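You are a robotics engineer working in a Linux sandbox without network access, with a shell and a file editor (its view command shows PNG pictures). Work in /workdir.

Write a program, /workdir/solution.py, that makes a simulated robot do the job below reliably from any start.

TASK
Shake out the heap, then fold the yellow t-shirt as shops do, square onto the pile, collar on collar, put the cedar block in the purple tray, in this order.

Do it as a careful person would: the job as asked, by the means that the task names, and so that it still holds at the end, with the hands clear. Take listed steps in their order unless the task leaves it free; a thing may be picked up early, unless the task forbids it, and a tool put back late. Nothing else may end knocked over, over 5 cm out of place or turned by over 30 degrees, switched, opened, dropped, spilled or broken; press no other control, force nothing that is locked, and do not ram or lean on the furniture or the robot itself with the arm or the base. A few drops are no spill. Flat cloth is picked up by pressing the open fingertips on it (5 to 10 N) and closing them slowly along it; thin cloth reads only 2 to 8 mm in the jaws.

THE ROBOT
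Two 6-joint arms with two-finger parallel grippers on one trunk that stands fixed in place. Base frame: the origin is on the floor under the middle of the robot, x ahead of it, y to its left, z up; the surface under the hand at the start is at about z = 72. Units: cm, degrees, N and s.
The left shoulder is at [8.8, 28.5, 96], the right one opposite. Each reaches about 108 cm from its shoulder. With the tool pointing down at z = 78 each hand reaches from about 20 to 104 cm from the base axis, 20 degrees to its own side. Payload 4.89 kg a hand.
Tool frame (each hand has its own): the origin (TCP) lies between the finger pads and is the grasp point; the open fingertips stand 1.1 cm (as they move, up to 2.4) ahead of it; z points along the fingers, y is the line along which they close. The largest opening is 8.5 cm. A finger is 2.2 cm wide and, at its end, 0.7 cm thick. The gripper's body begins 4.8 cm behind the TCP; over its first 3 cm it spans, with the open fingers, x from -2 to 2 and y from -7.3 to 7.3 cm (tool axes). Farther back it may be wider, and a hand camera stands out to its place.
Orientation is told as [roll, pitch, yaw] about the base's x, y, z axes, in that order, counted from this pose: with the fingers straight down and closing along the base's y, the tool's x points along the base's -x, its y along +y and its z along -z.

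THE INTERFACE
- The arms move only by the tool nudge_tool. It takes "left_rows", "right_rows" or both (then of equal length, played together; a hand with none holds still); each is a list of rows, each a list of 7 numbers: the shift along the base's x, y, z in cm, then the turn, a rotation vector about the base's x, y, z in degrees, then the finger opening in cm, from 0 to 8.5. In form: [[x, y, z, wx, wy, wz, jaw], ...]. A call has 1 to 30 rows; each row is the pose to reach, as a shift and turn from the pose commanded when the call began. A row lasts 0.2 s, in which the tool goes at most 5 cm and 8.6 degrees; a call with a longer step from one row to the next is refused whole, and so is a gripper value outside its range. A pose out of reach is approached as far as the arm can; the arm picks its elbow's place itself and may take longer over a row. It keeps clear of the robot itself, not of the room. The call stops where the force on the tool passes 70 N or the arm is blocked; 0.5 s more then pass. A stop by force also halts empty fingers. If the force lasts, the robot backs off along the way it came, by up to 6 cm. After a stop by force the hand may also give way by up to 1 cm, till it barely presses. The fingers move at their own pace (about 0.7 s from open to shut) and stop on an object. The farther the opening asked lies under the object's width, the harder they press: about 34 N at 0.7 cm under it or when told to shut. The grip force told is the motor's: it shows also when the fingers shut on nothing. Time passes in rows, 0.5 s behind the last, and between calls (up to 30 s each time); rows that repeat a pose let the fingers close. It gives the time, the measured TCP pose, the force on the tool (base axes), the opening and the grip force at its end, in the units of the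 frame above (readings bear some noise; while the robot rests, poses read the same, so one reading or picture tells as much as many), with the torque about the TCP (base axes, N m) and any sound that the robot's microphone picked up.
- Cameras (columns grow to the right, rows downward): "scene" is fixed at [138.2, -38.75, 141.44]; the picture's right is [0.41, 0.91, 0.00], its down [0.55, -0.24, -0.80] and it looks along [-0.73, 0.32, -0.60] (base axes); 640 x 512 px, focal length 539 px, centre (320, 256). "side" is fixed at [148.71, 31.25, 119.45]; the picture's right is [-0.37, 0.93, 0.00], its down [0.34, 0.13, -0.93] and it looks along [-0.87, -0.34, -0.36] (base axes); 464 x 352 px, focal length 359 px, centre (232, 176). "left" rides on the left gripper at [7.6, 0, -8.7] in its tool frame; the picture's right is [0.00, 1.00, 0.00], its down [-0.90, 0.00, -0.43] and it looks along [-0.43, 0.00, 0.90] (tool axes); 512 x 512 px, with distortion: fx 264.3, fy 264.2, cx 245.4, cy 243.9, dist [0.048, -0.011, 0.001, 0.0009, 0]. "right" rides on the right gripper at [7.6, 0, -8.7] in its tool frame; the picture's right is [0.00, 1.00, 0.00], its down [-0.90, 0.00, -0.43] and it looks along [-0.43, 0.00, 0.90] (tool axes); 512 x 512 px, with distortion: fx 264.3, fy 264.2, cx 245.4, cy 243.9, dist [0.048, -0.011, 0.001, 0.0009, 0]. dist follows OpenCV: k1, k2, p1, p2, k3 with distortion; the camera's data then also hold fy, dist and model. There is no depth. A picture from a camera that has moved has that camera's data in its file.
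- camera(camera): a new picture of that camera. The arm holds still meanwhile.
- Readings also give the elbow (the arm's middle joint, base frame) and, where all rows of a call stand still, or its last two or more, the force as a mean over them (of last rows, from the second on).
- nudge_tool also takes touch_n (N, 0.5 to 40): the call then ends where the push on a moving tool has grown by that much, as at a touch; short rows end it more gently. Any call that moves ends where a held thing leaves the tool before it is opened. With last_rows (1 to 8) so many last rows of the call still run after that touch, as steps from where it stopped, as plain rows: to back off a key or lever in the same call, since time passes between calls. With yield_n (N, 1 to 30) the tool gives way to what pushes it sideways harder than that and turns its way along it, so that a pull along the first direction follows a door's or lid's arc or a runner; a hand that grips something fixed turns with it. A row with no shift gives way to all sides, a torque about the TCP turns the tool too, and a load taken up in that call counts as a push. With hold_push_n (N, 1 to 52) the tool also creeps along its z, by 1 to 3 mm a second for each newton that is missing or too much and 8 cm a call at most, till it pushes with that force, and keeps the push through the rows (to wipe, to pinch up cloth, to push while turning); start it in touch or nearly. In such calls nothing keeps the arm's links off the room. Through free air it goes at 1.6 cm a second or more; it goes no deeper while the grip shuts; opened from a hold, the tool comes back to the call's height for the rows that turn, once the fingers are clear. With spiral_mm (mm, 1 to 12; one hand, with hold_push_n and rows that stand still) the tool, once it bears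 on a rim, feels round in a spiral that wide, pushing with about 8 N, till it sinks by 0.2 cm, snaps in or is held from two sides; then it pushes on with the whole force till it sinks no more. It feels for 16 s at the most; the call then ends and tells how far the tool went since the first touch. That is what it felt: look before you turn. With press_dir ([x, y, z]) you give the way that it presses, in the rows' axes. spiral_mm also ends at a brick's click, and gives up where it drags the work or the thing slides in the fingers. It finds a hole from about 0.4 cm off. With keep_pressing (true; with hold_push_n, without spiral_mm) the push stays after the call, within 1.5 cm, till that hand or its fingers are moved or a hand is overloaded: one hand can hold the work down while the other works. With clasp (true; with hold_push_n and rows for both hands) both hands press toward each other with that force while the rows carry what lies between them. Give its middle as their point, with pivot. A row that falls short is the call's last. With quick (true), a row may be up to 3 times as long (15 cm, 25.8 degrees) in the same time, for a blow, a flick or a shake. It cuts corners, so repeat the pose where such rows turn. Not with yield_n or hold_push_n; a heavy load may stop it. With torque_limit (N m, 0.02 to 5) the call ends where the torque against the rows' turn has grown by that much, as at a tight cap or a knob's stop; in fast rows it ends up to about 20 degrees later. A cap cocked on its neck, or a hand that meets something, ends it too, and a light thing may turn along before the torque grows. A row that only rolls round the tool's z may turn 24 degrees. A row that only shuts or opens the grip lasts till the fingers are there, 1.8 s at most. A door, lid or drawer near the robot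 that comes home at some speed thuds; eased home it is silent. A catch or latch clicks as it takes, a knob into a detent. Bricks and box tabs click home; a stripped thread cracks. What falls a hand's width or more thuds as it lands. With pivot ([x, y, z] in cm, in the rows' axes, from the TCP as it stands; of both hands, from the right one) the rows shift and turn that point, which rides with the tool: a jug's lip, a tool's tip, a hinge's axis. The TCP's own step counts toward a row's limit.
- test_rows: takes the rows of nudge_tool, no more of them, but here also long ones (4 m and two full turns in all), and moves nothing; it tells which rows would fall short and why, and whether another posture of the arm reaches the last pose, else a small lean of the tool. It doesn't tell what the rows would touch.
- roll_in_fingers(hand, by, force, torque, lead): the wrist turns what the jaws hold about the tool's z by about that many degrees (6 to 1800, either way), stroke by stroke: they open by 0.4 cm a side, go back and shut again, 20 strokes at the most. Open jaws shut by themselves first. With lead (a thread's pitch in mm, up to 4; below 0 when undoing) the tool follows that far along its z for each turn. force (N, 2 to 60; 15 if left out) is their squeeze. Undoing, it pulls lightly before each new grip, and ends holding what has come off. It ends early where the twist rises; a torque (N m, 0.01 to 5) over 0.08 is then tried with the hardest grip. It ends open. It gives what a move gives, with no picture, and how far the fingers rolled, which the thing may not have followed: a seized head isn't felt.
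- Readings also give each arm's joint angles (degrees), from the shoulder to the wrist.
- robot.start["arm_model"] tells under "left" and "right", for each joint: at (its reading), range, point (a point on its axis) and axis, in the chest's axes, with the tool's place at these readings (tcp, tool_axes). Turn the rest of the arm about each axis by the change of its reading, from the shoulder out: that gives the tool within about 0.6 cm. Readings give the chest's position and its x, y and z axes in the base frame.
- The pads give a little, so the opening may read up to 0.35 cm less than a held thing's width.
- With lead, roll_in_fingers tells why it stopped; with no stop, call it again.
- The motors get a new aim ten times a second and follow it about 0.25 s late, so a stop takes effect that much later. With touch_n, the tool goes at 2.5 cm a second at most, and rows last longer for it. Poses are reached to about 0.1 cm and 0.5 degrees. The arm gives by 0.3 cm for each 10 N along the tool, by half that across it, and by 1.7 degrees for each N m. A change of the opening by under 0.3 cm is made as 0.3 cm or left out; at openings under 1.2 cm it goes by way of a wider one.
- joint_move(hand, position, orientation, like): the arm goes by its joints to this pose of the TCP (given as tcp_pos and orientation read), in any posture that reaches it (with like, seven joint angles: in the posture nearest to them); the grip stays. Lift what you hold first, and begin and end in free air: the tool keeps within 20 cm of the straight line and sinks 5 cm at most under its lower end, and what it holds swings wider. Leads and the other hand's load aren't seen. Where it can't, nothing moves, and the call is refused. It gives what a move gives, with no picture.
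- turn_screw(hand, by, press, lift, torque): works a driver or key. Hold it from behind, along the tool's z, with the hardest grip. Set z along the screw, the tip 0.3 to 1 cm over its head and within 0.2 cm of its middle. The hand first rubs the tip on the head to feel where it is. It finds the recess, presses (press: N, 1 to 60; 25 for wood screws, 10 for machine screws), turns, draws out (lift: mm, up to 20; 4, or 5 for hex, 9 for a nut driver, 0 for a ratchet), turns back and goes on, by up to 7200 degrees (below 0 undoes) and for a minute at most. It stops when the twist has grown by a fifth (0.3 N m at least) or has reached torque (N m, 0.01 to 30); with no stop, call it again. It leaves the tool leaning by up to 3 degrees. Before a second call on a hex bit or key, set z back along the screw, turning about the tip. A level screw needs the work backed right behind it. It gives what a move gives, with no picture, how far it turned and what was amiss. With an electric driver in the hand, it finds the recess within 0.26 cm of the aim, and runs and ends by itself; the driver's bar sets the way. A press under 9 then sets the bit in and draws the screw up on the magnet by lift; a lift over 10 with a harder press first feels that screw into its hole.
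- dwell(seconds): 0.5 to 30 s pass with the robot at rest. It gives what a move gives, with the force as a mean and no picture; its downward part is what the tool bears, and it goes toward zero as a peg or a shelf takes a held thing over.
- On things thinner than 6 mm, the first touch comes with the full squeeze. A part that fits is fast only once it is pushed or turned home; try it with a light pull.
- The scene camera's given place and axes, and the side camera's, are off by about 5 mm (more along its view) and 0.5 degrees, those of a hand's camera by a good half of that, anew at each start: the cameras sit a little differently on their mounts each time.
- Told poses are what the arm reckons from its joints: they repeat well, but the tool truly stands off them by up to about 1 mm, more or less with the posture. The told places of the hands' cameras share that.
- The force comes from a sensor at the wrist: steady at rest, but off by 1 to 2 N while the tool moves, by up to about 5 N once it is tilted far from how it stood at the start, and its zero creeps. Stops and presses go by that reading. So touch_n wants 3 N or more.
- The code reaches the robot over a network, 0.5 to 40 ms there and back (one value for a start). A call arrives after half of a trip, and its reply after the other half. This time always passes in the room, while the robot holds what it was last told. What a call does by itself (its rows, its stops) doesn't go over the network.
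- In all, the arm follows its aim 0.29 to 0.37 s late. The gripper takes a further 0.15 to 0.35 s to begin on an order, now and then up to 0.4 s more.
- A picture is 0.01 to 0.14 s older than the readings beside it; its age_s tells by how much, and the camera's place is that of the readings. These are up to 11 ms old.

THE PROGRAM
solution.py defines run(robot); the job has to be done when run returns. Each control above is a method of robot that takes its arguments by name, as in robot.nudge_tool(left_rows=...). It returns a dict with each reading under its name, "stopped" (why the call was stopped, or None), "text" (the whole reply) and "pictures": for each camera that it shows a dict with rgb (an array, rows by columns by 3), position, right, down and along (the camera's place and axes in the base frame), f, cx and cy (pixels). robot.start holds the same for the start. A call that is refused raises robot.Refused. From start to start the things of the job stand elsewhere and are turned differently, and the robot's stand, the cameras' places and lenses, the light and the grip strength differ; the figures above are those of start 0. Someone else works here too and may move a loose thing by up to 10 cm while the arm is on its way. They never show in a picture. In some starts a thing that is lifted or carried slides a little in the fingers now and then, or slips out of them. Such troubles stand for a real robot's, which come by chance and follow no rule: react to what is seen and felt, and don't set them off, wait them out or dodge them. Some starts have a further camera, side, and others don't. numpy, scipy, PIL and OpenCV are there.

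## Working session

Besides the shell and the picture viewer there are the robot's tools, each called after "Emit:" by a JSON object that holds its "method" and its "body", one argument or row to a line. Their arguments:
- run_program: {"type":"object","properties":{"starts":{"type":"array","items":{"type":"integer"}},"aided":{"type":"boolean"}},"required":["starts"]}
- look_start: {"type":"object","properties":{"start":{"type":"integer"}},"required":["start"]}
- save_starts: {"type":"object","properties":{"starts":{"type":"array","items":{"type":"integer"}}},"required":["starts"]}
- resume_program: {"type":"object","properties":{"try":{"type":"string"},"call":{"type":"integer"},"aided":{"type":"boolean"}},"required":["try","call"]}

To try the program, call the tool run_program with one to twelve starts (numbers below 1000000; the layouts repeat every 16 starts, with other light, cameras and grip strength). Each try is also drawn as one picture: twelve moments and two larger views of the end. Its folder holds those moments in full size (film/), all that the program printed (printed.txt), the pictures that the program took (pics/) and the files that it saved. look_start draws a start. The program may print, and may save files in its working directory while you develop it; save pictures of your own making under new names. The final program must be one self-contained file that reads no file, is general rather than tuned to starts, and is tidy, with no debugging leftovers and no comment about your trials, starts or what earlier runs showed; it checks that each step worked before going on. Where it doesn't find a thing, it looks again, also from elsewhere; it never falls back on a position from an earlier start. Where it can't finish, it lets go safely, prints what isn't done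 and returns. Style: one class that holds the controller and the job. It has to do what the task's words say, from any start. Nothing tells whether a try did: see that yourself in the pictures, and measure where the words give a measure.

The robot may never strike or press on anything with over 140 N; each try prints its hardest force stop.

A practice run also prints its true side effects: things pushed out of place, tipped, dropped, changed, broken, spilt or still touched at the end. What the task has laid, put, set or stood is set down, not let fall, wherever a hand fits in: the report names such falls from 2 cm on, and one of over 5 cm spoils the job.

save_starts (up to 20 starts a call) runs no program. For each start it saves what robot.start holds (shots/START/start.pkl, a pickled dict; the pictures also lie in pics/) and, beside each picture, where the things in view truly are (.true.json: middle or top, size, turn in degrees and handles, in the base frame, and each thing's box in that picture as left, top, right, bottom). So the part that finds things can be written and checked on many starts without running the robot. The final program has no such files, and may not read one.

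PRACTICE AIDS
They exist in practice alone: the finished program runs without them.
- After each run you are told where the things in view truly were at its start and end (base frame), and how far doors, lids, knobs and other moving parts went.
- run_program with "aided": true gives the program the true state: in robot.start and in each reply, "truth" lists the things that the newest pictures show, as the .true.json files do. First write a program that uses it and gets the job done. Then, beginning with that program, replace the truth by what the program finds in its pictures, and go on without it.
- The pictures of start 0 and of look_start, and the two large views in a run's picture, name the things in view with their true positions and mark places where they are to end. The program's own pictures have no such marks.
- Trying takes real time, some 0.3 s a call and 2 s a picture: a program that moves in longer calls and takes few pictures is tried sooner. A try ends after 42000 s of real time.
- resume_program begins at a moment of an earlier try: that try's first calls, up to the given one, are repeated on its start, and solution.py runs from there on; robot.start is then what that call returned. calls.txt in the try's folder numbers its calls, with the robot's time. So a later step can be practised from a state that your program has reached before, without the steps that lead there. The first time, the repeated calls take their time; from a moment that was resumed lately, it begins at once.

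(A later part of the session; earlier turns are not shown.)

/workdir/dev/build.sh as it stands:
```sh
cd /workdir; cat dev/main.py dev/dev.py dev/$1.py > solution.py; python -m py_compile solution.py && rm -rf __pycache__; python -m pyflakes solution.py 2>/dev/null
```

```bash
cd /workdir; sed -n 830,1230p dev/main.py; cat dev/dev.py
```

```text
        A heap is first hung up by two ends. Once the hem shows, the shirt is hung up by that and laid crosswise,
        which may turn it over, and then lengthwise with the same face up, which leaves the shoulders smooth.
        A sleeve that stays tucked in is freed by hanging the shirt up by its cuffs.
        """
        wanted, turns = AHEAD * np.sign(direction(self.pile[2])[0]), itertools.cycle((0, 90, 0, -90))
        spot, drawn, before = GRID[self.shirt].mean(0), None, np.inf
        for attempt in range(ROUNDS):
            place = self.free_spot((46, 52), (65, 0))
            self.note('place', place, 'wanted', wanted)  # dev
            if self.on_pile() or np.linalg.norm(spot - place) > 22.0:
                (self.lift_off if self.on_pile() else self.fetch)(place)
                spot, drawn = place, None
            pictures = self.see_shirt(spot)
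            spot = GRID[self.shirt].mean(0)
            if self.on_pile() or np.linalg.norm(spot - place) > 22.0:
                continue
            frame, ends = self.hem()
            if frame is None:
                ends = self.far_ends() if drawn is None else self.trailing_ends(direction(heading(drawn) + next(turns)))
            else:
                frame, error, lack = self.lies_flat(frame)
                spread = error < 3.3
                front = spread and self.shows_front(pictures, frame, 0.4)
                in_place = spread and not front and direction(frame[2]) @ wanted < -0.97
                if in_place and error < 2.0 + 0.06 * attempt:
                    return frame
                if in_place or not spread and (lack < 1.5 or error > 0.7 * before):
                    frame, ends = None, self.sleeve_ends(frame)
                before = np.inf if spread else error
            if frame is None:
                options = [(1.0, place, wanted, False), (0.0, place, -wanted, False)]
                (spot, drawn), before = self.lay_out(ends, None, options, 36.0), np.inf
            else:
                options = self.crosswise(front) + (self.lengthwise(wanted, front) if spread else [])
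                spot, drawn = self.lay_out(ends, -direction(frame[2]), options, LENGTH)
        raise Setback("the shirt would not lie flat")

    def crosswise(self, turn_over):
        """The options for laying the shirt crosswise, with more merit if it is turned over as asked.

        Turning it over takes more room between the arms, which a slant gives.
        """
        options = []
        for side, (flip, slant) in itertools.product((1.0, -1.0), ((False, 0.0), (True, 0.0), (True, 13.0))):
            middle = self.free_spot((35 + 0.6 * slant, 47), (60.0, -side * (6.0 + 2.0 * flip)))
            merit = -8.0 * (flip != turn_over) - 0.1 * (middle[1] * side + slant)
            options.append((merit, middle, direction(side * (90 + slant)), flip))
        return options

    def lengthwise(self, wanted, turn_over):
        """The options for laying the shirt lengthwise: the last lay, or a way round if it has to be turned over."""
        middle = self.free_spot((46, 45), (65, 0))
        if not turn_over:
            return [(6.5, middle, wanted, False)]
        return [(2.0 * flip - 6.5, middle, way, flip) for way in (-wanted, wanted) for flip in (True, False)]

    def edge_at(self, frame, along, side):
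        """How far out the shirt's edge lies on one side, at some distance from the hem."""
        points = local(frame, GRID[self.shirt])
        return np.max(side * points[np.abs(points[:, 0] - along) < 0.8, 1], initial=0.0)

    def fold_sides(self, frame):
        """Folds both sides in with their sleeves, to the pile's width. Gives the strip's frame."""
        half, model = self.size[1] / 2 - 0.6, resampled(FLAT, 0.4)
        for side in (1.0, -1.0):
            model[:, 1] = side * np.minimum(side * model[:, 1], half)
            for _ in range(3):
                frame = self.through_collar(frame)
                ring = local(frame, outline(self.shirt)) * (1.0, side)
                cuff = ring[np.argmax(ring @ (0.6, 1.0))]
                out, takes = side * across(direction(frame[2])), []
                for along, slack, thick in ((ring[ring[:, 1] > half, 0].min() + 2.4, -0.6, 0.2),
                                            (cuff[0] - 0.8, 0.5, 0.3)):
                    far = self.edge_at(frame, along, side) - 2.5
                    spot, goal = placed(frame, [(along, side * far), (along, side * (2 * half - far + slack))])
                    takes.append((spot, thick, goal))
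                    self.note('take', along, far)  # dev
                held = self.turn_over(takes, out, 1.2)
                self.see_shirt(placed(frame, (LENGTH / 2, 0.0)), 0.7)
                if held:
                    break
            frame = self.fit(model, frame)
            edges = np.array([self.edge_at(frame, along, side) for along in np.arange(2.5, LENGTH - 4.0, 1.5)])
            self.note('side', frame, edges)  # dev
            if np.abs(edges - half).max() > 1.6:
                raise Setback("a side did not fold straight")
        return frame

    def end_at(self, frame, beside, end):
        """How far along the shirt's edge lies at one end, at some distance from its middle line."""
        points = local(frame, GRID[self.shirt])
        along = points[np.abs(points[:, 1] - beside) < 0.6, 0]
        if not len(along):
            raise Setback("the shirt has moved")
        return end * np.max(end * along)

    def fold_hem(self, frame):
        """Folds the hem up to the shoulders."""
        for _ in range(3):
            top = local(frame, GRID[self.shirt])[:, 0].max()
            takes = []
            for side in (1, -1):
                beside = side * (self.edge_at(frame, 3.0, side) - 1.6)
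                spot = (self.end_at(frame, beside, -1) + 2.3, beside)
                goal = (top - 4.6, side * (self.edge_at(frame, top - 6.0, side) - 1.6))
                takes.append((placed(frame, spot), 0.4, placed(frame, goal)))
            held = self.turn_over(takes, -direction(frame[2]), 2.0, 0.6)
            self.see_shirt(placed(frame, (0.7 * LENGTH, 0.0)), 1.5)
            if held:
                return
        raise Setback("the hem did not stay in the fingers")

    def package(self, toward):
        """The folded shirt's frame, headed near some direction, its length and width, and how far it bulges."""
        middle, axis, _, _ = rectangle(self.shirt)
        frame = np.append(middle, nearest(heading(axis), heading(toward), 90.0))
        points = local(frame, GRID[self.shirt])
        inner = points[np.abs(points[:, 0]) < 0.33 * np.ptp(points[:, 0])]
        frame[2] += np.degrees(np.arctan(np.polyfit(inner[:, 0], inner[:, 1], 1)[0]))
        points = local(frame, GRID[self.shirt])
        low, high = points.min(0), points.max(0)
        frame[:2] = placed(frame, (low + high) / 2)
        return frame, high - low, 1 - len(points) * CELL ** 2 / np.prod(high - low)

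    def fold_grip(self, hand, frame, spot):
        """The pinch of the folded shirt's fold, leaning along it as the hand will have to over the pile."""
        p, out = self.pinching(hand, placed(frame, spot), direction(frame[2]), 0.8, 5.0)
        stops = ((self.size[0] / 2, PILE + self.size[0] - 4.0), (-spot[0], PILE))
        leans = [self.reaching(hand, pose(placed(self.pile, (along, spot[1])), up))[LEAN] for along, up in stops]
        tilt = np.clip(np.mean(leans, 0) @ across(out), -25.0, 25.0)
        p[LEAN] += tilt * across(out)
        return shifted(p, up=1.1 * np.sin(np.radians(abs(tilt)))), out

    def lacking(self, hand, spot, height):
        """How much reach the arm lacks for a spot over the pile (cm)."""
        return max(0.0, 0.35 - self.spare(hand, self.reaching(hand, pose(placed(self.pile, spot), PILE + height))))

    def way_to_pile(self, frame, spots, grips, length, lean):
        """The hands' poses that hang the folded shirt up, set its collar on the pile's and draw the fold down.

        If the hand from the far side can't reach the collar's place, both set it down a little aside. If it can't
        reach the fold's, both let go early, and so they begin ahead by what they would still have drawn.
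        """
        far, normal = "right" if self.pile[1] > 0 else "left", direction(frame[2])
        hang, turn = length / 2 + spots[far][0], nearest(self.pile[2] - frame[2], 0.0)
        begin, end = length / 2 - 0.7 + 0.3 * direction(self.pile[2]) @ AHEAD, -spots[far][0] - 1.0
        short = self.lacking(far, (begin, spots[far][1]), hang + 2.0) * unit(BASE[far][:2] - self.pile[:2])
        ahead = self.lacking(far, (end + 1.0, spots[far][1]), 2.4) * np.array([-0.7, 0.4 * np.sign(spots[far][1])])
        self.note('short', short, ahead, 'spots', spots['left'], spots['right'], grips[far][0])  # dev
        ways = {}
        for hand, spot in spots.items():
            spot = spot + (0.0, 0.3 * np.sign(spot[1]))
            tilt = across(normal) * (grips[hand][0][LEAN] @ across(normal))
            first, last = placed(self.pile, ahead + [(begin, spot[1]), (end, spot[1])]) + [short, short / 2]
            stops = [(placed(frame, spot - (back, 0.0)), height, 0.0, over)
                     for back, height, over in ((2.5, 7.0, 0.2), (10.0, 18.0, 0.4), (13.0, PILE + hang + 3.0, 0.5))]
            stops += [((stops[-1][0] + first) / 2, PILE + hang + 3.0, turn / 2, 0.5)]
            stops += [(first, PILE + hang + 2.0, turn, 0.5)]
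            stops += [(first + f * (last - first), PILE + 1.6 + (1 - f) * (hang - 3.0), turn, 0.5 + f / 2)
                      for f in np.linspace(0.0, 1.0, 21)]
            ways[hand] = [self.turned(hand, grips[hand], normal, *stop, lean, tilt) for stop in stops]
        reached = max(k for k, p in enumerate(ways[far]) if self.spare(far, p) > 0.25)
        self.note('open', reached, np.array([p[LEAN] for p in ways[far][5:reached + 1:4]]))  # dev
        return {hand: way[:reached + 1] for hand, way in ways.items()}

    def carry_to_pile(self):
        """Takes the folded shirt by its fold and lays it on the pile, front up. Tells whether it did."""
        frame, size, hollow = self.package(direction(self.pile[2]))
        self.note('package', frame, size, hollow)  # dev
        if np.abs(size - self.size).max() > 2.3 or hollow > 0.16:
            raise Setback("the folded shirt is not the pile's size")
        sides = {hand: SIDE[hand] * np.sign(direction(frame[2])[0]) for hand in HANDS}
        beside = {hand: side * (self.edge_at(frame, size[0] / 2 - 4.0, side) - 1.8) for hand, side in sides.items()}
        spots = {hand: np.array([min(self.end_at(frame, at, 1) for at in beside.values()) - 2.9, beside[hand]])
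                 for hand in HANDS}
        grips = {hand: self.fold_grip(hand, frame, spot) for hand, spot in spots.items()}
        plans = [self.easiest(grips, self.way_to_pile(frame, spots, grips, size[0], lean)) for lean in (35, 27, 18, 5)]
        self.note('margin', np.array([plan[0] for plan in plans]))  # dev
        _, grips, ways = max(plans, key=lambda plan: min(plan[0], 2.0))
        if self.pinch(grips, 9.0):
            self.move({hand: way[:3] for hand, way in ways.items()}, step=3.0)
            self.show('hung')  # dev
            self.peek()  # dev
            if self.holding(HANDS):
                self.move({hand: way[3:5] for hand, way in ways.items()}, step=3.0)
                self.show('over')  # dev
                self.peek()  # dev
                self.move({hand: way[5:] for hand, way in ways.items()}, step=2.2)
                self.show('laid')  # dev
                self.peek()  # dev
                self.release(jaw=2.5)
                return True
            self.move({hand: way[1::-1] + [shifted(grips[hand][0], up=1.0, jaw=0.0)] for hand, way in ways.items()})
        self.release(jaw=2.5)
        self.see_shirt(frame[:2], 1.5)
        return False

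    def see_pile(self, hand):
        """Takes the shirt's region on the pile from close above."""
        pictures = self.look_closely(hand, self.pile[:2], 46.0)
        found = regions(self.coloured(pictures, PILE + 1.2)["yellow"], 120.0)
        if not found:
            raise Setback("the shirt is not on the pile")
        self.shirt = found[0]
        self.snap(pictures, PILE + 1.2, self.pile[:2])  # dev
        self.peek()  # dev
        return pictures

    def tug(self, hand, frame):
        """Draws the shirt, as it lies, by the middle of its fold until it is in the middle of the pile."""
        spot = (self.end_at(frame, 0.0, -1) + 2.2, 0.0)
        grip, out = self.pinching(hand, placed(frame, spot), -direction(frame[2]), 0.0)
        if self.pinch({hand: (shifted(grip, up=PILE + 0.7), out)}, 5.0):
            raised = shifted(self.aim[hand], up=0.7)
            raised[LEAN] += 15.0 * out
            drawn = shifted(raised, placed(self.pile, spot) - placed(frame, spot) + 0.3 * out)
            drawn[LEAN] += 15.0 * out
            self.move({hand: [self.reaching(hand, p) for p in (raised, drawn)]}, step=0.8)
            self.show('tugged')  # dev
            self.peek()  # dev
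        self.release([hand], 2.5)

    def sticking_out(self, frame, size):
        """How far anything stands out from the folded shirt's sides or its fold (cm)."""
        edges = [[self.edge_at(frame, along, side) for along in np.arange(1 - size[0] / 2, size[0] / 2 - 2, 0.5)]
                 for side in (1, -1)]
        edges += [[-self.end_at(frame, beside, -1) for beside in np.arange(1 - size[1] / 2, size[1] / 2 - 1, 0.5)]]
        return max(max(edge) - np.percentile(edge, 25) for edge in edges)

    def square_up(self):
        """Makes sure that the shirt lies on the pile with its size and edges, and shows its collar.

        The first results have to keep within the limits by more than the cameras may be off.
        """
        hand = "left" if self.pile[1] > 0 else "right"
        self.results += 1
        limit = min(1.8 + 0.2 * self.results, 2.4)
        for tugs in range(3):
            pictures = self.see_pile(hand)
            frame, size, hollow = self.package(direction(self.pile[2]))
            ring = local(self.pile, outline(self.shirt))
            edges = np.array([ring.max(0), -ring.min(0)]) - self.size / 2
            self.note('on pile', local(self.pile, frame[:2]), nearest(frame[2] - self.pile[2], 0.0), size, hollow, edges, self.sticking_out(frame, size))  # dev
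            if np.abs([*edges, size - self.size]).max() < limit and abs(nearest(frame[2] - self.pile[2], 0.0)) < 6.0:
                break
            if tugs == 2 or not 0.6 < local(self.pile, frame[:2])[0] < 6.0:
                raise Setback("the shirt does not lie square on the pile")
            self.tug(hand, frame)
        if regions(self.coloured(pictures, PILE)["red"] & (np.abs(local(frame, GRID)).max(2) < 18.0), 45.0):
            raise Setback("the shirt does not cover the pile")
        if hollow > 0.16 or max(self.sticking_out(frame, size), size[1] - self.size[1]) > 1.5:
            raise Setback("the shirt on the pile is not neat")
        unfolded = np.append(placed(frame, (size[0] / 2 + 0.8 - LENGTH, 0.0)), frame[2])
        if not self.shows_front(pictures, unfolded, PILE + 1.6):
            raise Setback("the collar does not show in the middle")

    def fold_shirt(self):
        """Takes the shirt from wherever it lies to the top of the pile."""
        self.piled = False
        self.survey()
        if self.size is None:
            self.measure_pile()
        frame = self.fold_sides(self.shake_out())
        self.note('SIDES', frame)  # dev
        self.fold_hem(frame)
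        self.note('HEM')  # dev
        self.measure_pile()
        if not any(self.carry_to_pile() for _ in range(3)):
            raise Setback("the folded shirt did not stay in the fingers")
        self.piled = True
        self.square_up()

    def find(self, finder, spot, height, distance):
        """The middle and long axis of a small thing, from close above; None if it isn't near the spot."""
        hand = min(HANDS, key=lambda hand: np.linalg.norm(spot - BASE[hand][:2]))
        pictures = self.look_closely(hand, spot, distance)
        masks = self.coloured(pictures, height)
        self.snap(pictures, height, spot)  # dev
        for mask in finder(masks):
            middle, axis, length, width = rectangle(mask)
            self.note('found', middle, heading(axis), length, width)  # dev
            if np.linalg.norm(middle - spot) < 16.0 and masks["seen"][depth_in(~mask) < 0.8].all():
                return middle, axis
        return None

    def block_pose(self, hand, spot, axis, height, jaw):
        """The pose with the jaws along an axis."""
        return self.reaching(hand, pose(spot, height, nearest(heading(axis) - 90, 0.0, 180.0), jaw=jaw))

    def lower(self, hand, goal):
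        """Goes down until the hand or what it holds touches. Gives how far above the goal that was."""
        self.play(self.rows({hand: goal}, step=0.5), touch_n=4.0)
        return self.aim[hand][2] - goal[2]

    def finger_room(self, spot, axis, jaw, tray):
        """How far from the tray and the pile the open fingertips come down (cm)."""
        tips = spot + np.outer((1.0, -1.0), axis) * (jaw / 2 + 0.4)
        things = ((np.append(tray[0], heading(tray[1])), np.array(TRAY)), (self.pile, self.size))
        return min((np.abs(local(frame, tips)) - size / 2).max(1).min() for frame, size in things)

    def grip_block(self, hand, spot, axis, jaw):
        """Shuts the jaws on the block as low down as they get. Gives how far above its foot that was."""
        self.travel({hand: self.block_pose(hand, spot, axis, 5.5, jaw), OTHER[hand]: self.rest(OTHER[hand])}, APPROACH)
        above = self.lower(hand, self.block_pose(hand, spot, axis, 0.4, jaw))
        self.move({hand: [shifted(self.aim[hand], up=0.3 if above > 0.5 else -0.2, jaw=0.0)] * 6})
        self.show('gripped')  # dev
        return above

    def carry_block(self, hand, stops):
        """Carries the block through stops (middle, the jaws' axis, height) and lowers it. Gives where it touches."""
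        jaw = max(self.width(hand) - 1.0, 0.0)
        self.move({hand: [self.block_pose(hand, *stop, jaw) for stop in stops]}, step=3.5)
        self.show('carried')  # dev
        return self.lower(hand, self.block_pose(hand, *stops[-1][:2], -0.2, jaw))

    def move_block(self, block, tray, other_way):
        """Takes the block, by its ends if the fingers have room, and sets it down in the tray or on the way to it.

        Tells whether the fingers got hold of it.
        """
        spot, grips = block[0], [(block[1], 8.0), (across(block[1]), 6.4)]
        rooms = [min(self.finger_room(spot, *grip, tray), most) for grip, most in zip(grips, (2.0, 1.5))]
        axis, jaw = grips[np.argmax(rooms) ^ other_way]
        near = "left" if tray[0][1] > 0 else "right"
        hand = near if spot[1] * SIDE[near] > -15.0 else OTHER[near]
        above = self.grip_block(hand, spot, axis, jaw)
        held = self.width(hand) > 1.5
        self.note('block', rooms, jaw, above, held)  # dev
        if held:
            height = 1.6 + above + 3.0 * (sample(self.room.astype(float), [spot])[0] < 0.5)
            self.block = self.free_spot((24, 24), (62, 0))
            stops = [(spot, axis, height), (self.block, across(AHEAD), height)]
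            if hand == near and above < 1.0:
                entry = tray[0] - 20.0 * tray[1] * np.sign(tray[1][1] * tray[0][1])
                way_in = [(entry, tray[1], height), ((3 * entry + tray[0]) / 4, tray[1], 4.8), (*tray, 4.8)]
                self.block = tray[0]
                if self.carry_block(hand, stops[:1] + way_in) > 2.4:
                    self.block = entry
                    self.carry_block(hand, way_in[::-1])
            else:
                self.carry_block(hand, stops)
            self.show('set')  # dev
        self.move({hand: [shifted(self.aim[hand], up=0.5, jaw=self.width(hand) + 1.7)] * 4})
        self.move({hand: self.reaching(hand, shifted(self.aim[hand], up=9.0))})
        return held

    def stow_block(self):
        """Puts the block in the tray, by way of the table's middle if one arm doesn't reach both."""
        misses = 0
        for _ in range(8):
            tray = self.tray is not None and self.find(self.trays, self.tray, 1.8, 40.0)
            block = self.block is not None and self.find(self.blocks, self.block, 1.1, 34.0)
            if not tray or not block:
                self.survey()
                continue
            self.tray, self.block = tray[0], block[0]
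            if np.all(np.abs(local(np.append(tray[0], heading(tray[1])), block[0])) < (5.5, 2.0)):
                return
            misses = 0 if self.move_block(block, tray, misses % 2) else misses + 1
        raise Setback("the block would not go in the tray")

    def let_go(self):
        """Sets down whatever the hands hold and takes them clear."""
        held = {hand: self.reaching(hand, shifted(p, up=TABLE + 0.5 - p[2])) for hand, p in self.aim.items()
                if self.width(hand) > p[JAW] + 0.1}
        if held:
            self.play(self.rows(held, step=0.5), touch_n=4.0)
            self.release(held, 6.5)
        self.travel({hand: self.rest(hand) for hand in HANDS})

    def attempt(self, step, times):
        """Does a step, anew after a setback, so many times at most. Tells whether it worked."""
        for setbacks in range(times):
            try:
                if setbacks:
                    self.let_go()
                step()
                return True
            except (Setback, self.robot.Refused) as setback:
                print("Setback:", setback)
                self.note('SETBACK', setback)  # dev
        return False

    def run(self):
        """Does the steps in their order. The block is put away only once the shirt is on the pile."""
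        folded = self.attempt(self.fold_shirt, 6)
        stowed = (folded or self.piled) and self.attempt(self.stow_block, 6)
        clear = self.attempt(self.let_go, 3)
        for done, name in ((folded, "folding the shirt neatly onto the pile"),
                           (stowed, "putting the block in the tray"), (clear, "taking the hands clear")):
            if not done:
                print("Not done:", name)


def run(robot):
    ShirtFolder(robot).run()
import time
T0 = time.time()
np.set_printoptions(precision=1, suppress=True, linewidth=200)
def _note(self, *a):
    with open('log.txt', 'a') as f:
        print(f'[{time.time()-T0:5.0f} {self.state["clock"]:5.1f}]', *[np.round(x, 1).tolist() if isinstance(x, np.ndarray) else round(float(x), 2) if isinstance(x, (float, np.floating)) else x for x in a], file=f)
def _show(self, tag):
    self.note(' ', tag, *[x for h in HANDS for x in ('|', str(self.measured(h, self.aim[h])[:6]).replace('  ',' ').replace('  ',' '), 'F', self.force(h), 'T', (np.array(self.state[h+'_wrist_torque'])*100).round()[:2], 'w', self.width(h), 'j', round(self.state[h+'_joint angles'][6]), round(self.twist(h,self.aim[h])))])
def _odd(self):
    odd = [l for l in self.state['text'].split('\n') if not l.startswith(('clock', 'left_', 'right_', 'chest', 'left joints', 'right joints')) and 'as was asked' not in l and not l.startswith('stops so far')]
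    if odd: self.note('    !', ' / '.join(odd)[:240])
def _snap(self, pictures, height, mid=None):
    self.n = getattr(self, 'n', 0) + 1
    rgb, w = self.redrawn(pictures[0], height)
    for p in pictures[1:]:
        r2, w2 = self.redrawn(p, height); rgb = np.where((w2 > w)[..., None], r2, rgb); w = np.maximum(w, w2)
    im = np.clip(rgb - 4, 0, 255).astype(np.uint8); im[w == 0] //= 2
    edge = ndimage.binary_dilation(self.shirt, iterations=2) & ~ndimage.binary_dilation(self.shirt); im[edge] = (0, 0, 255)
    c = cells(GRID[self.shirt].mean(0) if mid is None else mid).astype(int); im = np.pad(im, ((120, 120), (120, 120), (0, 0)))
    im = np.ascontiguousarray(im[c[0]:c[0] + 240, c[1]:c[1] + 240][::-1, ::-1, ::-1])
    cv2.putText(im, f'{self.n} t{self.state["clock"]:.0f}', (2, 12), 0, .4, (255, 0, 0), 1)
    cv2.imwrite(f'snap_{self.n:02d}.png', im); self.note('snap', self.n, GRID[self.shirt].mean(0), int(self.shirt.sum() * CELL ** 2))
def _peek(self):
    self.robot.camera(camera='side' if 'side' in self.robot.start['pictures'] and self.robot.start['pictures']['side']['position'][0] > 100 else 'scene')
ShirtFolder.note, ShirtFolder.show, ShirtFolder.odd, ShirtFolder.snap, ShirtFolder.peek = _note, _show, _odd, _snap, _peek
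ShirtFolder.doubt = lambda self, why: self.note('DOUBT', why)
```

```bash
cd /workdir/dev; timeout 560 python t5.py 209 210 211 217 2>&1 | tail -80
```

```text
209
   start        t  1.9 gap  33.5 spare  25.8 twist   22 
[75.2  0. ] [63.1 50.9  2. ]
   fetch        t 17.4 gap  29.0 spare   1.4 twist  109 
   look         t 21.7 gap  12.7 spare   0.7 twist  109 
   sleeves [1. 0.] t 41.3 gap  14.3 spare   2.6 twist   23 
   side [60.   9.8] [ 0. -1.] t 67.2 gap   5.4 spare   1.3 twist  121 
     final False [65.   8.8] [1. 0.] t 93.5 gap   2.9 spare   3.5 twist  110 
     final True [60.   9.8] [ 0. -1.] t117.4 gap   2.0 spare   2.4 twist   51 
       then [65.   8.8] [1. 0.] t143.7 gap   2.8 spare   3.5 twist  110 
   side [69.8 -6. ] [0. 1.] t167.4 gap   3.6 spare   0.6 twist  136 
     final False [65.   8.8] [1. 0.] t195.0 gap   3.4 spare   0.5 twist  108 
     final True [60.   9.8] [-0.2 -1. ] t220.6 gap   2.3 spare   0.5 twist  111 
       then [65.   8.8] [1. 0.] t247.3 gap   2.3 spare   4.6 twist  117 
   look         t249.8 gap  12.7 spare   3.6 twist   40 
   fold         t261.1 gap   3.0 spare   0.7 twist   38 
   fold         t274.9 gap   1.1 spare   0.8 twist   49 
   fold         t290.7 gap   4.4 spare   0.5 twist   82 
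   carry        t316.7 gap   3.5 spare   0.6 twist  105 
10.964048131
210
   start        t  2.1 gap  33.5 spare  25.2 twist   22 
[65.   0.8] [  77.2  -40.5 -178. ]
   fetch        t 16.8 gap  24.4 spare   9.6 twist   86 
   look         t 19.5 gap  12.7 spare   8.1 twist   44 
   sleeves [-1. -0.] t 39.1 gap  14.3 spare   2.3 twist   24 
   side [60.  6.] [ 0. -1.] t 62.8 gap   3.4 spare   2.6 twist  137 
     final False [65.  0.] [-1. -0.] t 89.1 gap   3.9 spare   2.2 twist  126 
     final True [60. -2.] [-0.2  1. ] t114.6 gap   3.0 spare   1.4 twist  116 
       then [65.  0.] [-1. -0.] t139.3 gap   5.2 spare   2.2 twist  125 
   side [60.  6.] [ 0. -1.] t167.2 gap   5.1 spare   2.5 twist  120 
     final False [65.  0.] [-1. -0.] t192.1 gap   2.4 spare   2.2 twist  126 
     final True [60. -2.] [-0.2  1. ] t217.6 gap   3.0 spare   1.4 twist  116 
       then [65.  0.] [-1. -0.] t242.3 gap   5.2 spare   2.2 twist  125 
   look         t246.6 gap  12.7 spare  13.9 twist  116 
   fold         t257.9 gap   5.4 spare   1.3 twist   46 
   fold         t271.7 gap   4.5 spare   0.8 twist   46 
   fold         t287.3 gap   4.4 spare   0.7 twist   79 
   carry        t312.9 gap   4.3 spare   0.4 twist  110 
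10.544222795
211
   start        t  1.9 gap  33.5 spare  22.9 twist   22 
[65.  0.] [54.7 60.6  2. ]
   fetch        t 16.2 gap  23.9 spare   9.0 twist  105 
   look         t 20.5 gap  12.7 spare   7.6 twist  105 
   sleeves [1. 0.] t 40.1 gap  14.3 spare   7.5 twist   25 
   side [60.  6.] [ 0. -1.] t 66.0 gap   5.1 spare   2.5 twist  119 
     final False [65.  0.] [1. 0.] t 92.3 gap   2.4 spare   2.3 twist  107 
     final True [62.2 -8. ] [-0.2  1. ] t116.0 gap   3.9 spare   1.4 twist   73 
       then [65.  0.] [1. 0.] t142.7 gap   2.4 spare   2.7 twist  117 
   side [60.  6.] [ 0. -1.] t166.6 gap   3.4 spare   2.6 twist  137 
     final False [65.  0.] [1. 0.] t194.3 gap   4.2 spare   2.3 twist  107 
     final True [62.2 -8. ] [-0.2  1. ] t218.0 gap   3.9 spare   1.4 twist   73 
       then [65.  0.] [1. 0.] t244.7 gap   2.4 spare   2.7 twist  117 
   look         t247.2 gap  12.7 spare   6.9 twist   34 
   fold         t258.5 gap   2.0 spare   0.7 twist   44 
   fold         t272.3 gap   2.1 spare   0.6 twist   44 
   fold         t288.1 gap   4.3 spare   0.8 twist   76 
   carry        t314.7 gap   2.1 spare   0.6 twist  114 
11.108865837000003
217
   start        t  2.3 gap  33.5 spare  21.9 twist   22 
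[65.   0.5] [  80.9  -40.5 -178. ]
   fetch        t 17.0 gap  24.3 spare   9.4 twist   88 
   look         t 19.7 gap  12.7 spare   8.0 twist   39 
   sleeves [-1. -0.] t 39.3 gap  14.3 spare   2.4 twist   24 
   side [60.  6.] [ 0. -1.] t 63.0 gap   3.4 spare   2.6 twist  137 
     final False [65.  0.] [-1. -0.] t 89.3 gap   3.9 spare   2.2 twist  126 
     final True [59.5 -2.2] [-0.2  1. ] t114.8 gap   2.9 spare   1.4 twist  116 
       then [65.  0.] [-1. -0.] t139.5 gap   5.2 spare   2.2 twist  125 
   side [60.  6.] [ 0. -1.] t167.4 gap   5.1 spare   2.5 twist  120 
     final False [65.  0.] [-1. -0.] t192.3 gap   2.4 spare   2.2 twist  126 
     final True [59.5 -2.2] [-0.2  1. ] t217.8 gap   2.9 spare   1.4 twist  116 
       then [65.  0.] [-1. -0.] t242.5 gap   5.2 spare   2.2 twist  125 
   look         t246.8 gap  12.7 spare  13.9 twist  116 
   fold         t258.1 gap   5.4 spare   1.3 twist   46 
   fold         t271.9 gap   4.5 spare   0.8 twist   46 
   fold         t287.5 gap   4.4 spare   0.7 twist   79 
   carry        t311.9 gap   7.0 spare   0.4 twist  109 
10.431242940000004
```

```bash
cd /workdir; cp dev/main.py dev/main_027.py; sh dev/build.sh r5; df -h . | tail -1
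```

```text
/dev/vda        252G  2.9G   79G   4% /
```

Emit:
{"method": "run_program", "body": {
  "starts": [345,361,377,393,337,338,339,340,341,343,346,349]
}}

```text
start 345: the program ran to its end; ended at 750 s after 366 calls; force stops 0; side effects: none; picture: runs/027_start345/film.png
truly, at the start (base frame, cm): yellow t-shirt middle [71.4, 32.4, 75.2], its own corners (two of the hem, then the upper outer ends) [[72.7, 40.3, 72.1], [71.9, 33.0, 72.1], [60.8, 29.6, 72.1], [80.1, 36.2, 72.1]], the middle of its top edge [67.5, 24.7, 72.5], 21% lying open; cedar block middle [95.6, 30.4, 73.1], turned 71.0 degrees; purple tray top [98.0, -40.4, 72.6], turned 89.0 degrees; folded red t-shirt middle [80.8, -40.5, 75.7], turned 90.0 degrees
truly, at the end (base frame, cm): yellow t-shirt middle [81.8, -40.0, 78.5], its own corners (two of the hem, then the upper outer ends) [[75.7, -45.3, 76.9], [74.8, -37.0, 77.0], [77.8, -31.3, 79.2], [78.5, -46.6, 80.6]], the middle of its top edge [72.9, -40.4, 77.0], 25% lying open; cedar block middle [98.6, -40.6, 73.7], turned 90.0 degrees; purple tray top [98.0, -40.4, 72.6], turned 89.0 degrees; yellow cleaning cloth middle [32.7, 67.7, 88.1], its own corners [[43.1, 75.7, 88.2], [23.4, 76.3, 88.1], [22.7, 60.4, 88.1], [42.3, 59.8, 88.1]], 100% lying open
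Setback: the collar does not show in the middle
Setback: the shirt does not lie square on the pile

start 361: the program ran to its end; ended at 673 s after 504 calls; force stops 0; side effects: none; picture: runs/027_start361/film.png
truly, at the start (base frame, cm): yellow t-shirt middle [71.4, 32.4, 75.2], its own corners (two of the hem, then the upper outer ends) [[72.7, 40.3, 72.1], [71.9, 33.0, 72.1], [60.8, 29.6, 72.1], [80.1, 36.2, 72.1]], the middle of its top edge [67.5, 24.7, 72.5], 21% lying open; cedar block middle [95.6, 30.4, 73.1], turned 71.0 degrees; purple tray top [98.0, -40.4, 72.6], turned 89.0 degrees; yellow cleaning cloth middle [32.7, 67.7, 88.1], its own corners [[43.1, 75.7, 88.2], [23.4, 76.3, 88.1], [22.7, 60.4, 88.1], [42.3, 59.8, 88.1]], 100% lying open
truly, at the end (base frame, cm): yellow t-shirt middle [82.3, -39.3, 78.2], its own corners (two of the hem, then the upper outer ends) [[74.2, -46.1, 77.9], [76.1, -34.0, 77.4], [77.8, -32.0, 78.4], [77.3, -44.1, 78.3]], the middle of its top edge [72.3, -38.6, 76.9], 29% lying open; cedar block middle [98.3, -41.2, 73.7], turned 81.0 degrees; purple tray top [98.0, -40.4, 72.6], turned 89.0 degrees; yellow cleaning cloth middle [32.7, 67.7, 88.1], its own corners [[43.1, 75.7, 88.2], [23.4, 76.3, 88.1], [22.7, 60.4, 88.1], [42.3, 59.8, 88.1]], 100% lying open
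Setback: the block would not go in the tray
Setback: the block would not go in the tray
Setback: the block would not go in the tray
Setback: the block would not go in the tray
Setback: the block would not go in the tray
Setback: the block would not go in the tray
Not done: putting the block in the tray

start 377: the program ran to its end; ended at 252 s after 126 calls; force stops 0; side effects: none; picture: runs/027_start377/film.png
truly, at the start (base frame, cm): yellow t-shirt middle [71.4, 32.4, 75.2], its own corners (two of the hem, then the upper outer ends) [[72.7, 40.3, 72.1], [71.9, 33.0, 72.1], [60.8, 29.7, 72.1], [80.1, 36.2, 72.1]], the middle of its top edge [67.4, 24.7, 72.5], 21% lying open; cedar block middle [95.6, 30.4, 73.1], turned 71.0 degrees; purple tray top [98.0, -40.4, 72.6], turned 89.0 degrees; folded red t-shirt middle [80.9, -40.5, 75.7], turned 90.0 degrees; folded blue t-shirt middle [81.4, -39.9, 73.6], turned 87.0 degrees; yellow cleaning cloth middle [32.7, 67.8, 88.1], its own corners [[43.1, 75.7, 88.2], [23.4, 76.3, 88.1], [22.6, 60.5, 88.1], [42.3, 59.8, 88.1]], 100% lying open; order board middle [85.2, -40.1, 73.5], turned 89.0 degrees
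truly, at the end (base frame, cm): yellow t-shirt middle [81.1, -39.5, 78.2], its own corners (two of the hem, then the upper outer ends) [[74.6, -43.8, 77.4], [75.0, -34.1, 77.3], [76.4, -35.8, 78.1], [77.2, -44.0, 78.4]], the middle of its top edge [70.0, -39.9, 76.9], 28% lying open; cedar block middle [98.2, -40.5, 73.7], turned 91.0 degrees; purple tray top [98.0, -40.4, 72.6], turned 89.0 degrees; yellow cleaning cloth middle [32.7, 67.8, 88.1], its own corners [[43.1, 75.7, 88.2], [23.4, 76.3, 88.1], [22.6, 60.5, 88.1], [42.3, 59.8, 88.1]], 100% lying open; detergent pod middle [32.5, 81.0, 89.3], turned 87.0 degrees

start 393: the program ran to its end; ended at 274 s after 140 calls; force stops 0; side effects: none; picture: runs/027_start393/film.png
truly, at the start (base frame, cm): yellow t-shirt middle [71.4, 32.4, 75.2], its own corners (two of the hem, then the upper outer ends) [[72.7, 40.3, 72.1], [71.9, 33.0, 72.1], [60.8, 29.6, 72.1], [80.1, 36.2, 72.1]], the middle of its top edge [67.5, 24.7, 72.5], 21% lying open; cedar block middle [95.6, 30.4, 73.1], turned 71.0 degrees; purple tray top [98.0, -40.4, 72.6], turned 89.0 degrees; yellow cleaning cloth middle [32.7, 67.7, 88.1], its own corners [[43.1, 75.7, 88.2], [23.4, 76.3, 88.1], [22.7, 60.4, 88.1], [42.3, 59.8, 88.1]], 100% lying open
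truly, at the end (base frame, cm): yellow t-shirt middle [82.0, -39.4, 78.5], its own corners (two of the hem, then the upper outer ends) [[75.5, -43.9, 77.4], [75.5, -34.6, 78.1], [80.2, -33.8, 78.4], [79.8, -42.4, 77.4]], the middle of its top edge [72.0, -38.5, 77.0], 26% lying open; cedar block middle [98.7, -40.1, 73.7], turned -180.0 degrees; purple tray top [98.0, -40.4, 72.6], turned 89.0 degrees; yellow cleaning cloth middle [32.7, 67.7, 88.1], its own corners [[43.1, 75.7, 88.2], [23.4, 76.3, 88.1], [22.7, 60.4, 88.1], [42.3, 59.8, 88.1]], 100% lying open

start 337: the program ran to its end; ended at 263 s after 132 calls; force stops 0; side effects: none; picture: runs/027_start337/film.png
truly, at the start (base frame, cm): yellow t-shirt middle [75.8, -32.1, 75.2], its own corners (two of the hem, then the upper outer ends) [[75.9, -40.0, 72.1], [75.4, -32.7, 72.1], [85.8, -27.5, 72.1], [67.9, -37.3, 72.1]], the middle of its top edge [78.4, -23.8, 72.5], 21% lying open; cedar block middle [48.8, -17.4, 73.1], turned -55.0 degrees; purple tray top [46.0, 50.2, 72.6], turned -89.0 degrees; folded red t-shirt middle [63.1, 50.9, 75.7], turned -88.0 degrees; folded blue t-shirt middle [62.6, 50.3, 73.6], turned -91.0 degrees; order board middle [58.8, 50.4, 73.5], turned -89.0 degrees
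truly, at the end (base frame, cm): yellow t-shirt middle [62.5, 51.2, 78.3], its own corners (two of the hem, then the upper outer ends) [[69.5, 58.4, 77.2], [69.1, 47.1, 77.6], [67.6, 45.4, 78.1], [68.0, 55.0, 78.4]], the middle of its top edge [74.7, 51.5, 76.6], 29% lying open; cedar block middle [45.9, 50.5, 73.7], turned -90.0 degrees; purple tray top [46.0, 50.2, 72.6], turned -89.0 degrees; folded red t-shirt middle [63.1, 50.9, 75.7], turned -88.0 degrees; order board middle [58.8, 50.4, 73.5], turned -89.0 degrees; folded blue t-shirt middle [62.6, 50.3, 73.6], turned -91.0 degrees

start 338: the program ran to its end; ended at 258 s after 128 calls; force stops 0; side effects: none; picture: runs/027_start338/film.png
truly, at the start (base frame, cm): yellow t-shirt middle [68.1, 33.0, 75.2], its own corners (two of the hem, then the upper outer ends) [[68.7, 40.9, 72.1], [68.5, 33.6, 72.1], [57.6, 29.5, 72.1], [76.5, 37.3, 72.1]], the middle of its top edge [64.6, 25.0, 72.5], 21% lying open; cedar block middle [92.2, 31.0, 73.1], turned 110.0 degrees; purple tray top [94.3, -40.0, 72.6], turned 90.0 degrees
truly, at the end (base frame, cm): yellow t-shirt middle [78.6, -40.7, 78.2], its own corners (two of the hem, then the upper outer ends) [[72.0, -46.7, 78.4], [72.2, -34.4, 78.0], [75.9, -37.4, 77.7], [73.6, -45.4, 79.0]], the middle of its top edge [66.6, -41.0, 77.2], 28% lying open; cedar block middle [93.7, -40.4, 73.7], turned 90.0 degrees; purple tray top [94.3, -40.0, 72.6], turned 90.0 degrees; yellow cleaning cloth middle [27.7, 67.7, 88.1], its own corners [[38.1, 75.7, 88.2], [18.4, 76.3, 88.1], [17.7, 60.4, 88.1], [37.3, 59.8, 88.1]], 100% lying open

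start 339: the program ran to its end; ended at 210 s after 107 calls; force stops 0; side effects: none; picture: runs/027_start339/film.png
truly, at the start (base frame, cm): yellow t-shirt middle [64.2, -18.2, 75.2], its own corners (two of the hem, then the upper outer ends) [[62.5, -25.9, 72.1], [63.7, -18.7, 72.1], [75.0, -16.1, 72.1], [55.3, -21.4, 72.1]], the middle of its top edge [68.7, -10.7, 72.5], 21% lying open; cedar block middle [37.6, -9.8, 73.1], turned -61.0 degrees; purple tray top [37.6, 60.1, 72.6], turned -90.0 degrees; folded red t-shirt middle [54.7, 60.6, 75.7], turned -89.0 degrees; folded blue t-shirt middle [54.1, 60.0, 73.6], turned -91.0 degrees
truly, at the end (base frame, cm): yellow t-shirt middle [53.4, 59.0, 78.3], its own corners (two of the hem, then the upper outer ends) [[60.9, 65.3, 77.2], [60.0, 55.8, 78.0], [59.6, 54.7, 77.9], [55.2, 62.3, 78.5]], the middle of its top edge [65.5, 59.0, 76.9], 28% lying open; cedar block middle [37.6, 60.2, 73.7], turned -90.0 degrees; purple tray top [37.6, 60.1, 72.6], turned -90.0 degrees; folded red t-shirt middle [54.6, 60.6, 75.7], turned -89.0 degrees; order board middle [50.4, 60.1, 73.5], turned -90.0 degrees; folded blue t-shirt middle [54.1, 60.0, 73.6], turned -91.0 degrees

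start 340: the program ran to its end; ended at 250 s after 125 calls; force stops 0; side effects: none; picture: runs/027_start340/film.png
truly, at the start (base frame, cm): yellow t-shirt middle [71.4, -30.2, 75.2], its own corners (two of the hem, then the upper outer ends) [[70.9, -38.1, 72.1], [71.0, -30.8, 72.1], [81.8, -26.5, 72.1], [63.1, -34.8, 72.1]], the middle of its top edge [74.7, -22.1, 72.5], 21% lying open; cedar block middle [45.3, -25.9, 73.1], turned -71.0 degrees; purple tray top [40.8, 45.6, 72.6], turned -90.0 degrees; folded red t-shirt middle [57.9, 46.2, 75.7], turned -89.0 degrees; folded blue t-shirt middle [57.3, 45.5, 73.6], turned -91.0 degrees; order board middle [53.6, 45.6, 73.5], turned -90.0 degrees
truly, at the end (base frame, cm): yellow t-shirt middle [56.9, 46.2, 78.1], its own corners (two of the hem, then the upper outer ends) [[63.3, 51.3, 78.2], [64.6, 42.0, 78.2], [62.0, 42.0, 78.2], [60.7, 49.8, 79.3]], the middle of its top edge [68.4, 45.7, 76.9], 27% lying open; cedar block middle [41.0, 45.7, 73.7], turned -90.0 degrees; purple tray top [40.8, 45.6, 72.6], turned -90.0 degrees; folded red t-shirt middle [57.9, 46.2, 75.7], turned -89.0 degrees; order board middle [53.6, 45.6, 73.5], turned -90.0 degrees; folded blue t-shirt middle [57.3, 45.5, 73.6], turned -91.0 degrees

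start 341: the program ran to its end; ended at 554 s after 269 calls; force stops 0; side effects: none; picture: runs/027_start341/film.png
truly, at the start (base frame, cm): yellow t-shirt middle [68.9, 38.9, 75.2], its own corners (two of the hem, then the upper outer ends) [[67.5, 46.7, 72.1], [69.1, 39.6, 72.1], [59.6, 32.9, 72.1], [75.9, 45.2, 72.1]], the middle of its top edge [67.5, 30.3, 72.5], 21% lying open; cedar block middle [88.9, 32.3, 73.1], turned 97.0 degrees; purple tray top [94.3, -35.0, 72.6], turned 90.0 degrees
truly, at the end (base frame, cm): yellow t-shirt middle [78.1, -35.2, 78.0], its own corners (two of the hem, then the upper outer ends) [[70.9, -42.7, 77.5], [71.5, -30.5, 78.3], [72.3, -30.4, 78.3], [71.8, -39.9, 77.8]], the middle of its top edge [65.4, -34.2, 76.3], 30% lying open; cedar block middle [94.2, -35.3, 73.7], turned 90.0 degrees; purple tray top [94.3, -35.0, 72.6], turned 90.0 degrees; yellow cleaning cloth middle [27.7, 72.7, 88.1], its own corners [[38.1, 80.7, 88.2], [18.4, 81.3, 88.1], [17.7, 65.4, 88.1], [37.3, 64.8, 88.1]], 100% lying open
Setback: the shirt on the pile is not neat

start 343: the program ran to its end; ended at 256 s after 127 calls; force stops 0; side effects: none; picture: runs/027_start343/film.png
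truly, at the start (base frame, cm): yellow t-shirt middle [71.0, 32.5, 75.2], its own corners (two of the hem, then the upper outer ends) [[69.5, 40.3, 72.1], [71.2, 33.2, 72.1], [61.8, 26.3, 72.1], [77.9, 39.0, 72.1]], the middle of its top edge [69.8, 23.9, 72.5], 21% lying open; cedar block middle [93.7, 29.6, 73.1], turned 106.0 degrees; purple tray top [94.3, -40.0, 72.6], turned 90.0 degrees; folded red t-shirt middle [77.2, -40.5, 75.7], turned 91.0 degrees; folded blue t-shirt middle [77.7, -39.9, 73.6], turned 89.0 degrees; yellow cleaning cloth middle [27.7, 67.7, 88.1], its own corners [[38.1, 75.7, 88.2], [18.4, 76.3, 88.1], [17.7, 60.4, 88.1], [37.3, 59.8, 88.1]], 100% lying open
truly, at the end (base frame, cm): yellow t-shirt middle [77.5, -39.9, 78.5], its own corners (two of the hem, then the upper outer ends) [[70.2, -46.1, 77.8], [72.3, -36.0, 79.0], [73.3, -34.2, 78.4], [71.3, -43.8, 79.0]], the middle of its top edge [65.9, -39.1, 76.9], 27% lying open; cedar block middle [93.6, -40.1, 73.7], turned 90.0 degrees; purple tray top [94.3, -40.0, 72.6], turned 90.0 degrees; yellow cleaning cloth middle [27.7, 67.7, 88.1], its own corners [[38.1, 75.7, 88.2], [18.4, 76.3, 88.1], [17.7, 60.4, 88.1], [37.3, 59.8, 88.1]], 100% lying open

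start 346: the program ran to its end; ended at 256 s after 130 calls; force stops 0; side effects: none; picture: runs/027_start346/film.png
truly, at the start (base frame, cm): yellow t-shirt middle [88.7, -39.6, 75.2], its own corners (two of the hem, then the upper outer ends) [[88.7, -47.5, 72.1], [88.3, -40.2, 72.1], [98.8, -35.1, 72.1], [80.7, -44.7, 72.1]], the middle of its top edge [91.4, -31.3, 72.5], 20% lying open; cedar block middle [66.0, -33.0, 73.1], turned -115.0 degrees; purple tray top [60.7, 35.0, 72.6], turned -90.0 degrees; order board middle [73.5, 35.0, 73.5], turned -90.0 degrees; folded red t-shirt middle [77.8, 35.5, 75.7], turned -89.0 degrees; folded blue t-shirt middle [77.3, 34.9, 73.6], turned -91.0 degrees
truly, at the end (base frame, cm): yellow t-shirt middle [76.3, 35.4, 78.2], its own corners (two of the hem, then the upper outer ends) [[83.9, 40.8, 77.8], [83.3, 31.3, 78.0], [80.0, 30.3, 78.5], [81.4, 38.0, 79.1]], the middle of its top edge [87.4, 35.7, 76.9], 28% lying open; cedar block middle [60.9, 34.6, 73.7], turned -90.0 degrees; purple tray top [60.7, 35.0, 72.6], turned -90.0 degrees; order board middle [73.5, 35.0, 73.5], turned -90.0 degrees

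start 349: the program ran to its end; ended at 237 s after 117 calls; force stops 0; side effects: none; picture: runs/027_start349/film.png
truly, at the start (base frame, cm): yellow t-shirt middle [71.3, -22.1, 75.2], its own corners (two of the hem, then the upper outer ends) [[69.6, -29.8, 72.1], [70.8, -22.6, 72.1], [82.1, -20.0, 72.1], [62.4, -25.3, 72.1]], the middle of its top edge [75.8, -14.6, 72.5], 21% lying open; cedar block middle [41.9, -13.6, 73.1], turned -97.0 degrees; purple tray top [40.7, 55.0, 72.6], turned -90.0 degrees; folded red t-shirt middle [57.8, 55.5, 75.7], turned -89.0 degrees; folded blue t-shirt middle [57.3, 54.9, 73.6], turned -91.0 degrees; order board middle [53.5, 55.0, 73.5], turned -90.0 degrees
truly, at the end (base frame, cm): yellow t-shirt middle [56.4, 55.8, 78.1], its own corners (two of the hem, then the upper outer ends) [[64.6, 61.7, 77.3], [63.9, 50.3, 79.0], [59.6, 51.8, 78.4], [59.4, 59.3, 78.1]], the middle of its top edge [67.6, 57.3, 76.9], 28% lying open; cedar block middle [40.8, 54.7, 73.7], turned -90.0 degrees; purple tray top [40.7, 55.0, 72.6], turned -90.0 degrees; folded red t-shirt middle [57.8, 55.5, 75.7], turned -89.0 degrees; order board middle [53.5, 55.0, 73.5], turned -90.0 degrees; folded blue t-shirt middle [57.3, 54.9, 73.6], turned -91.0 degrees
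```

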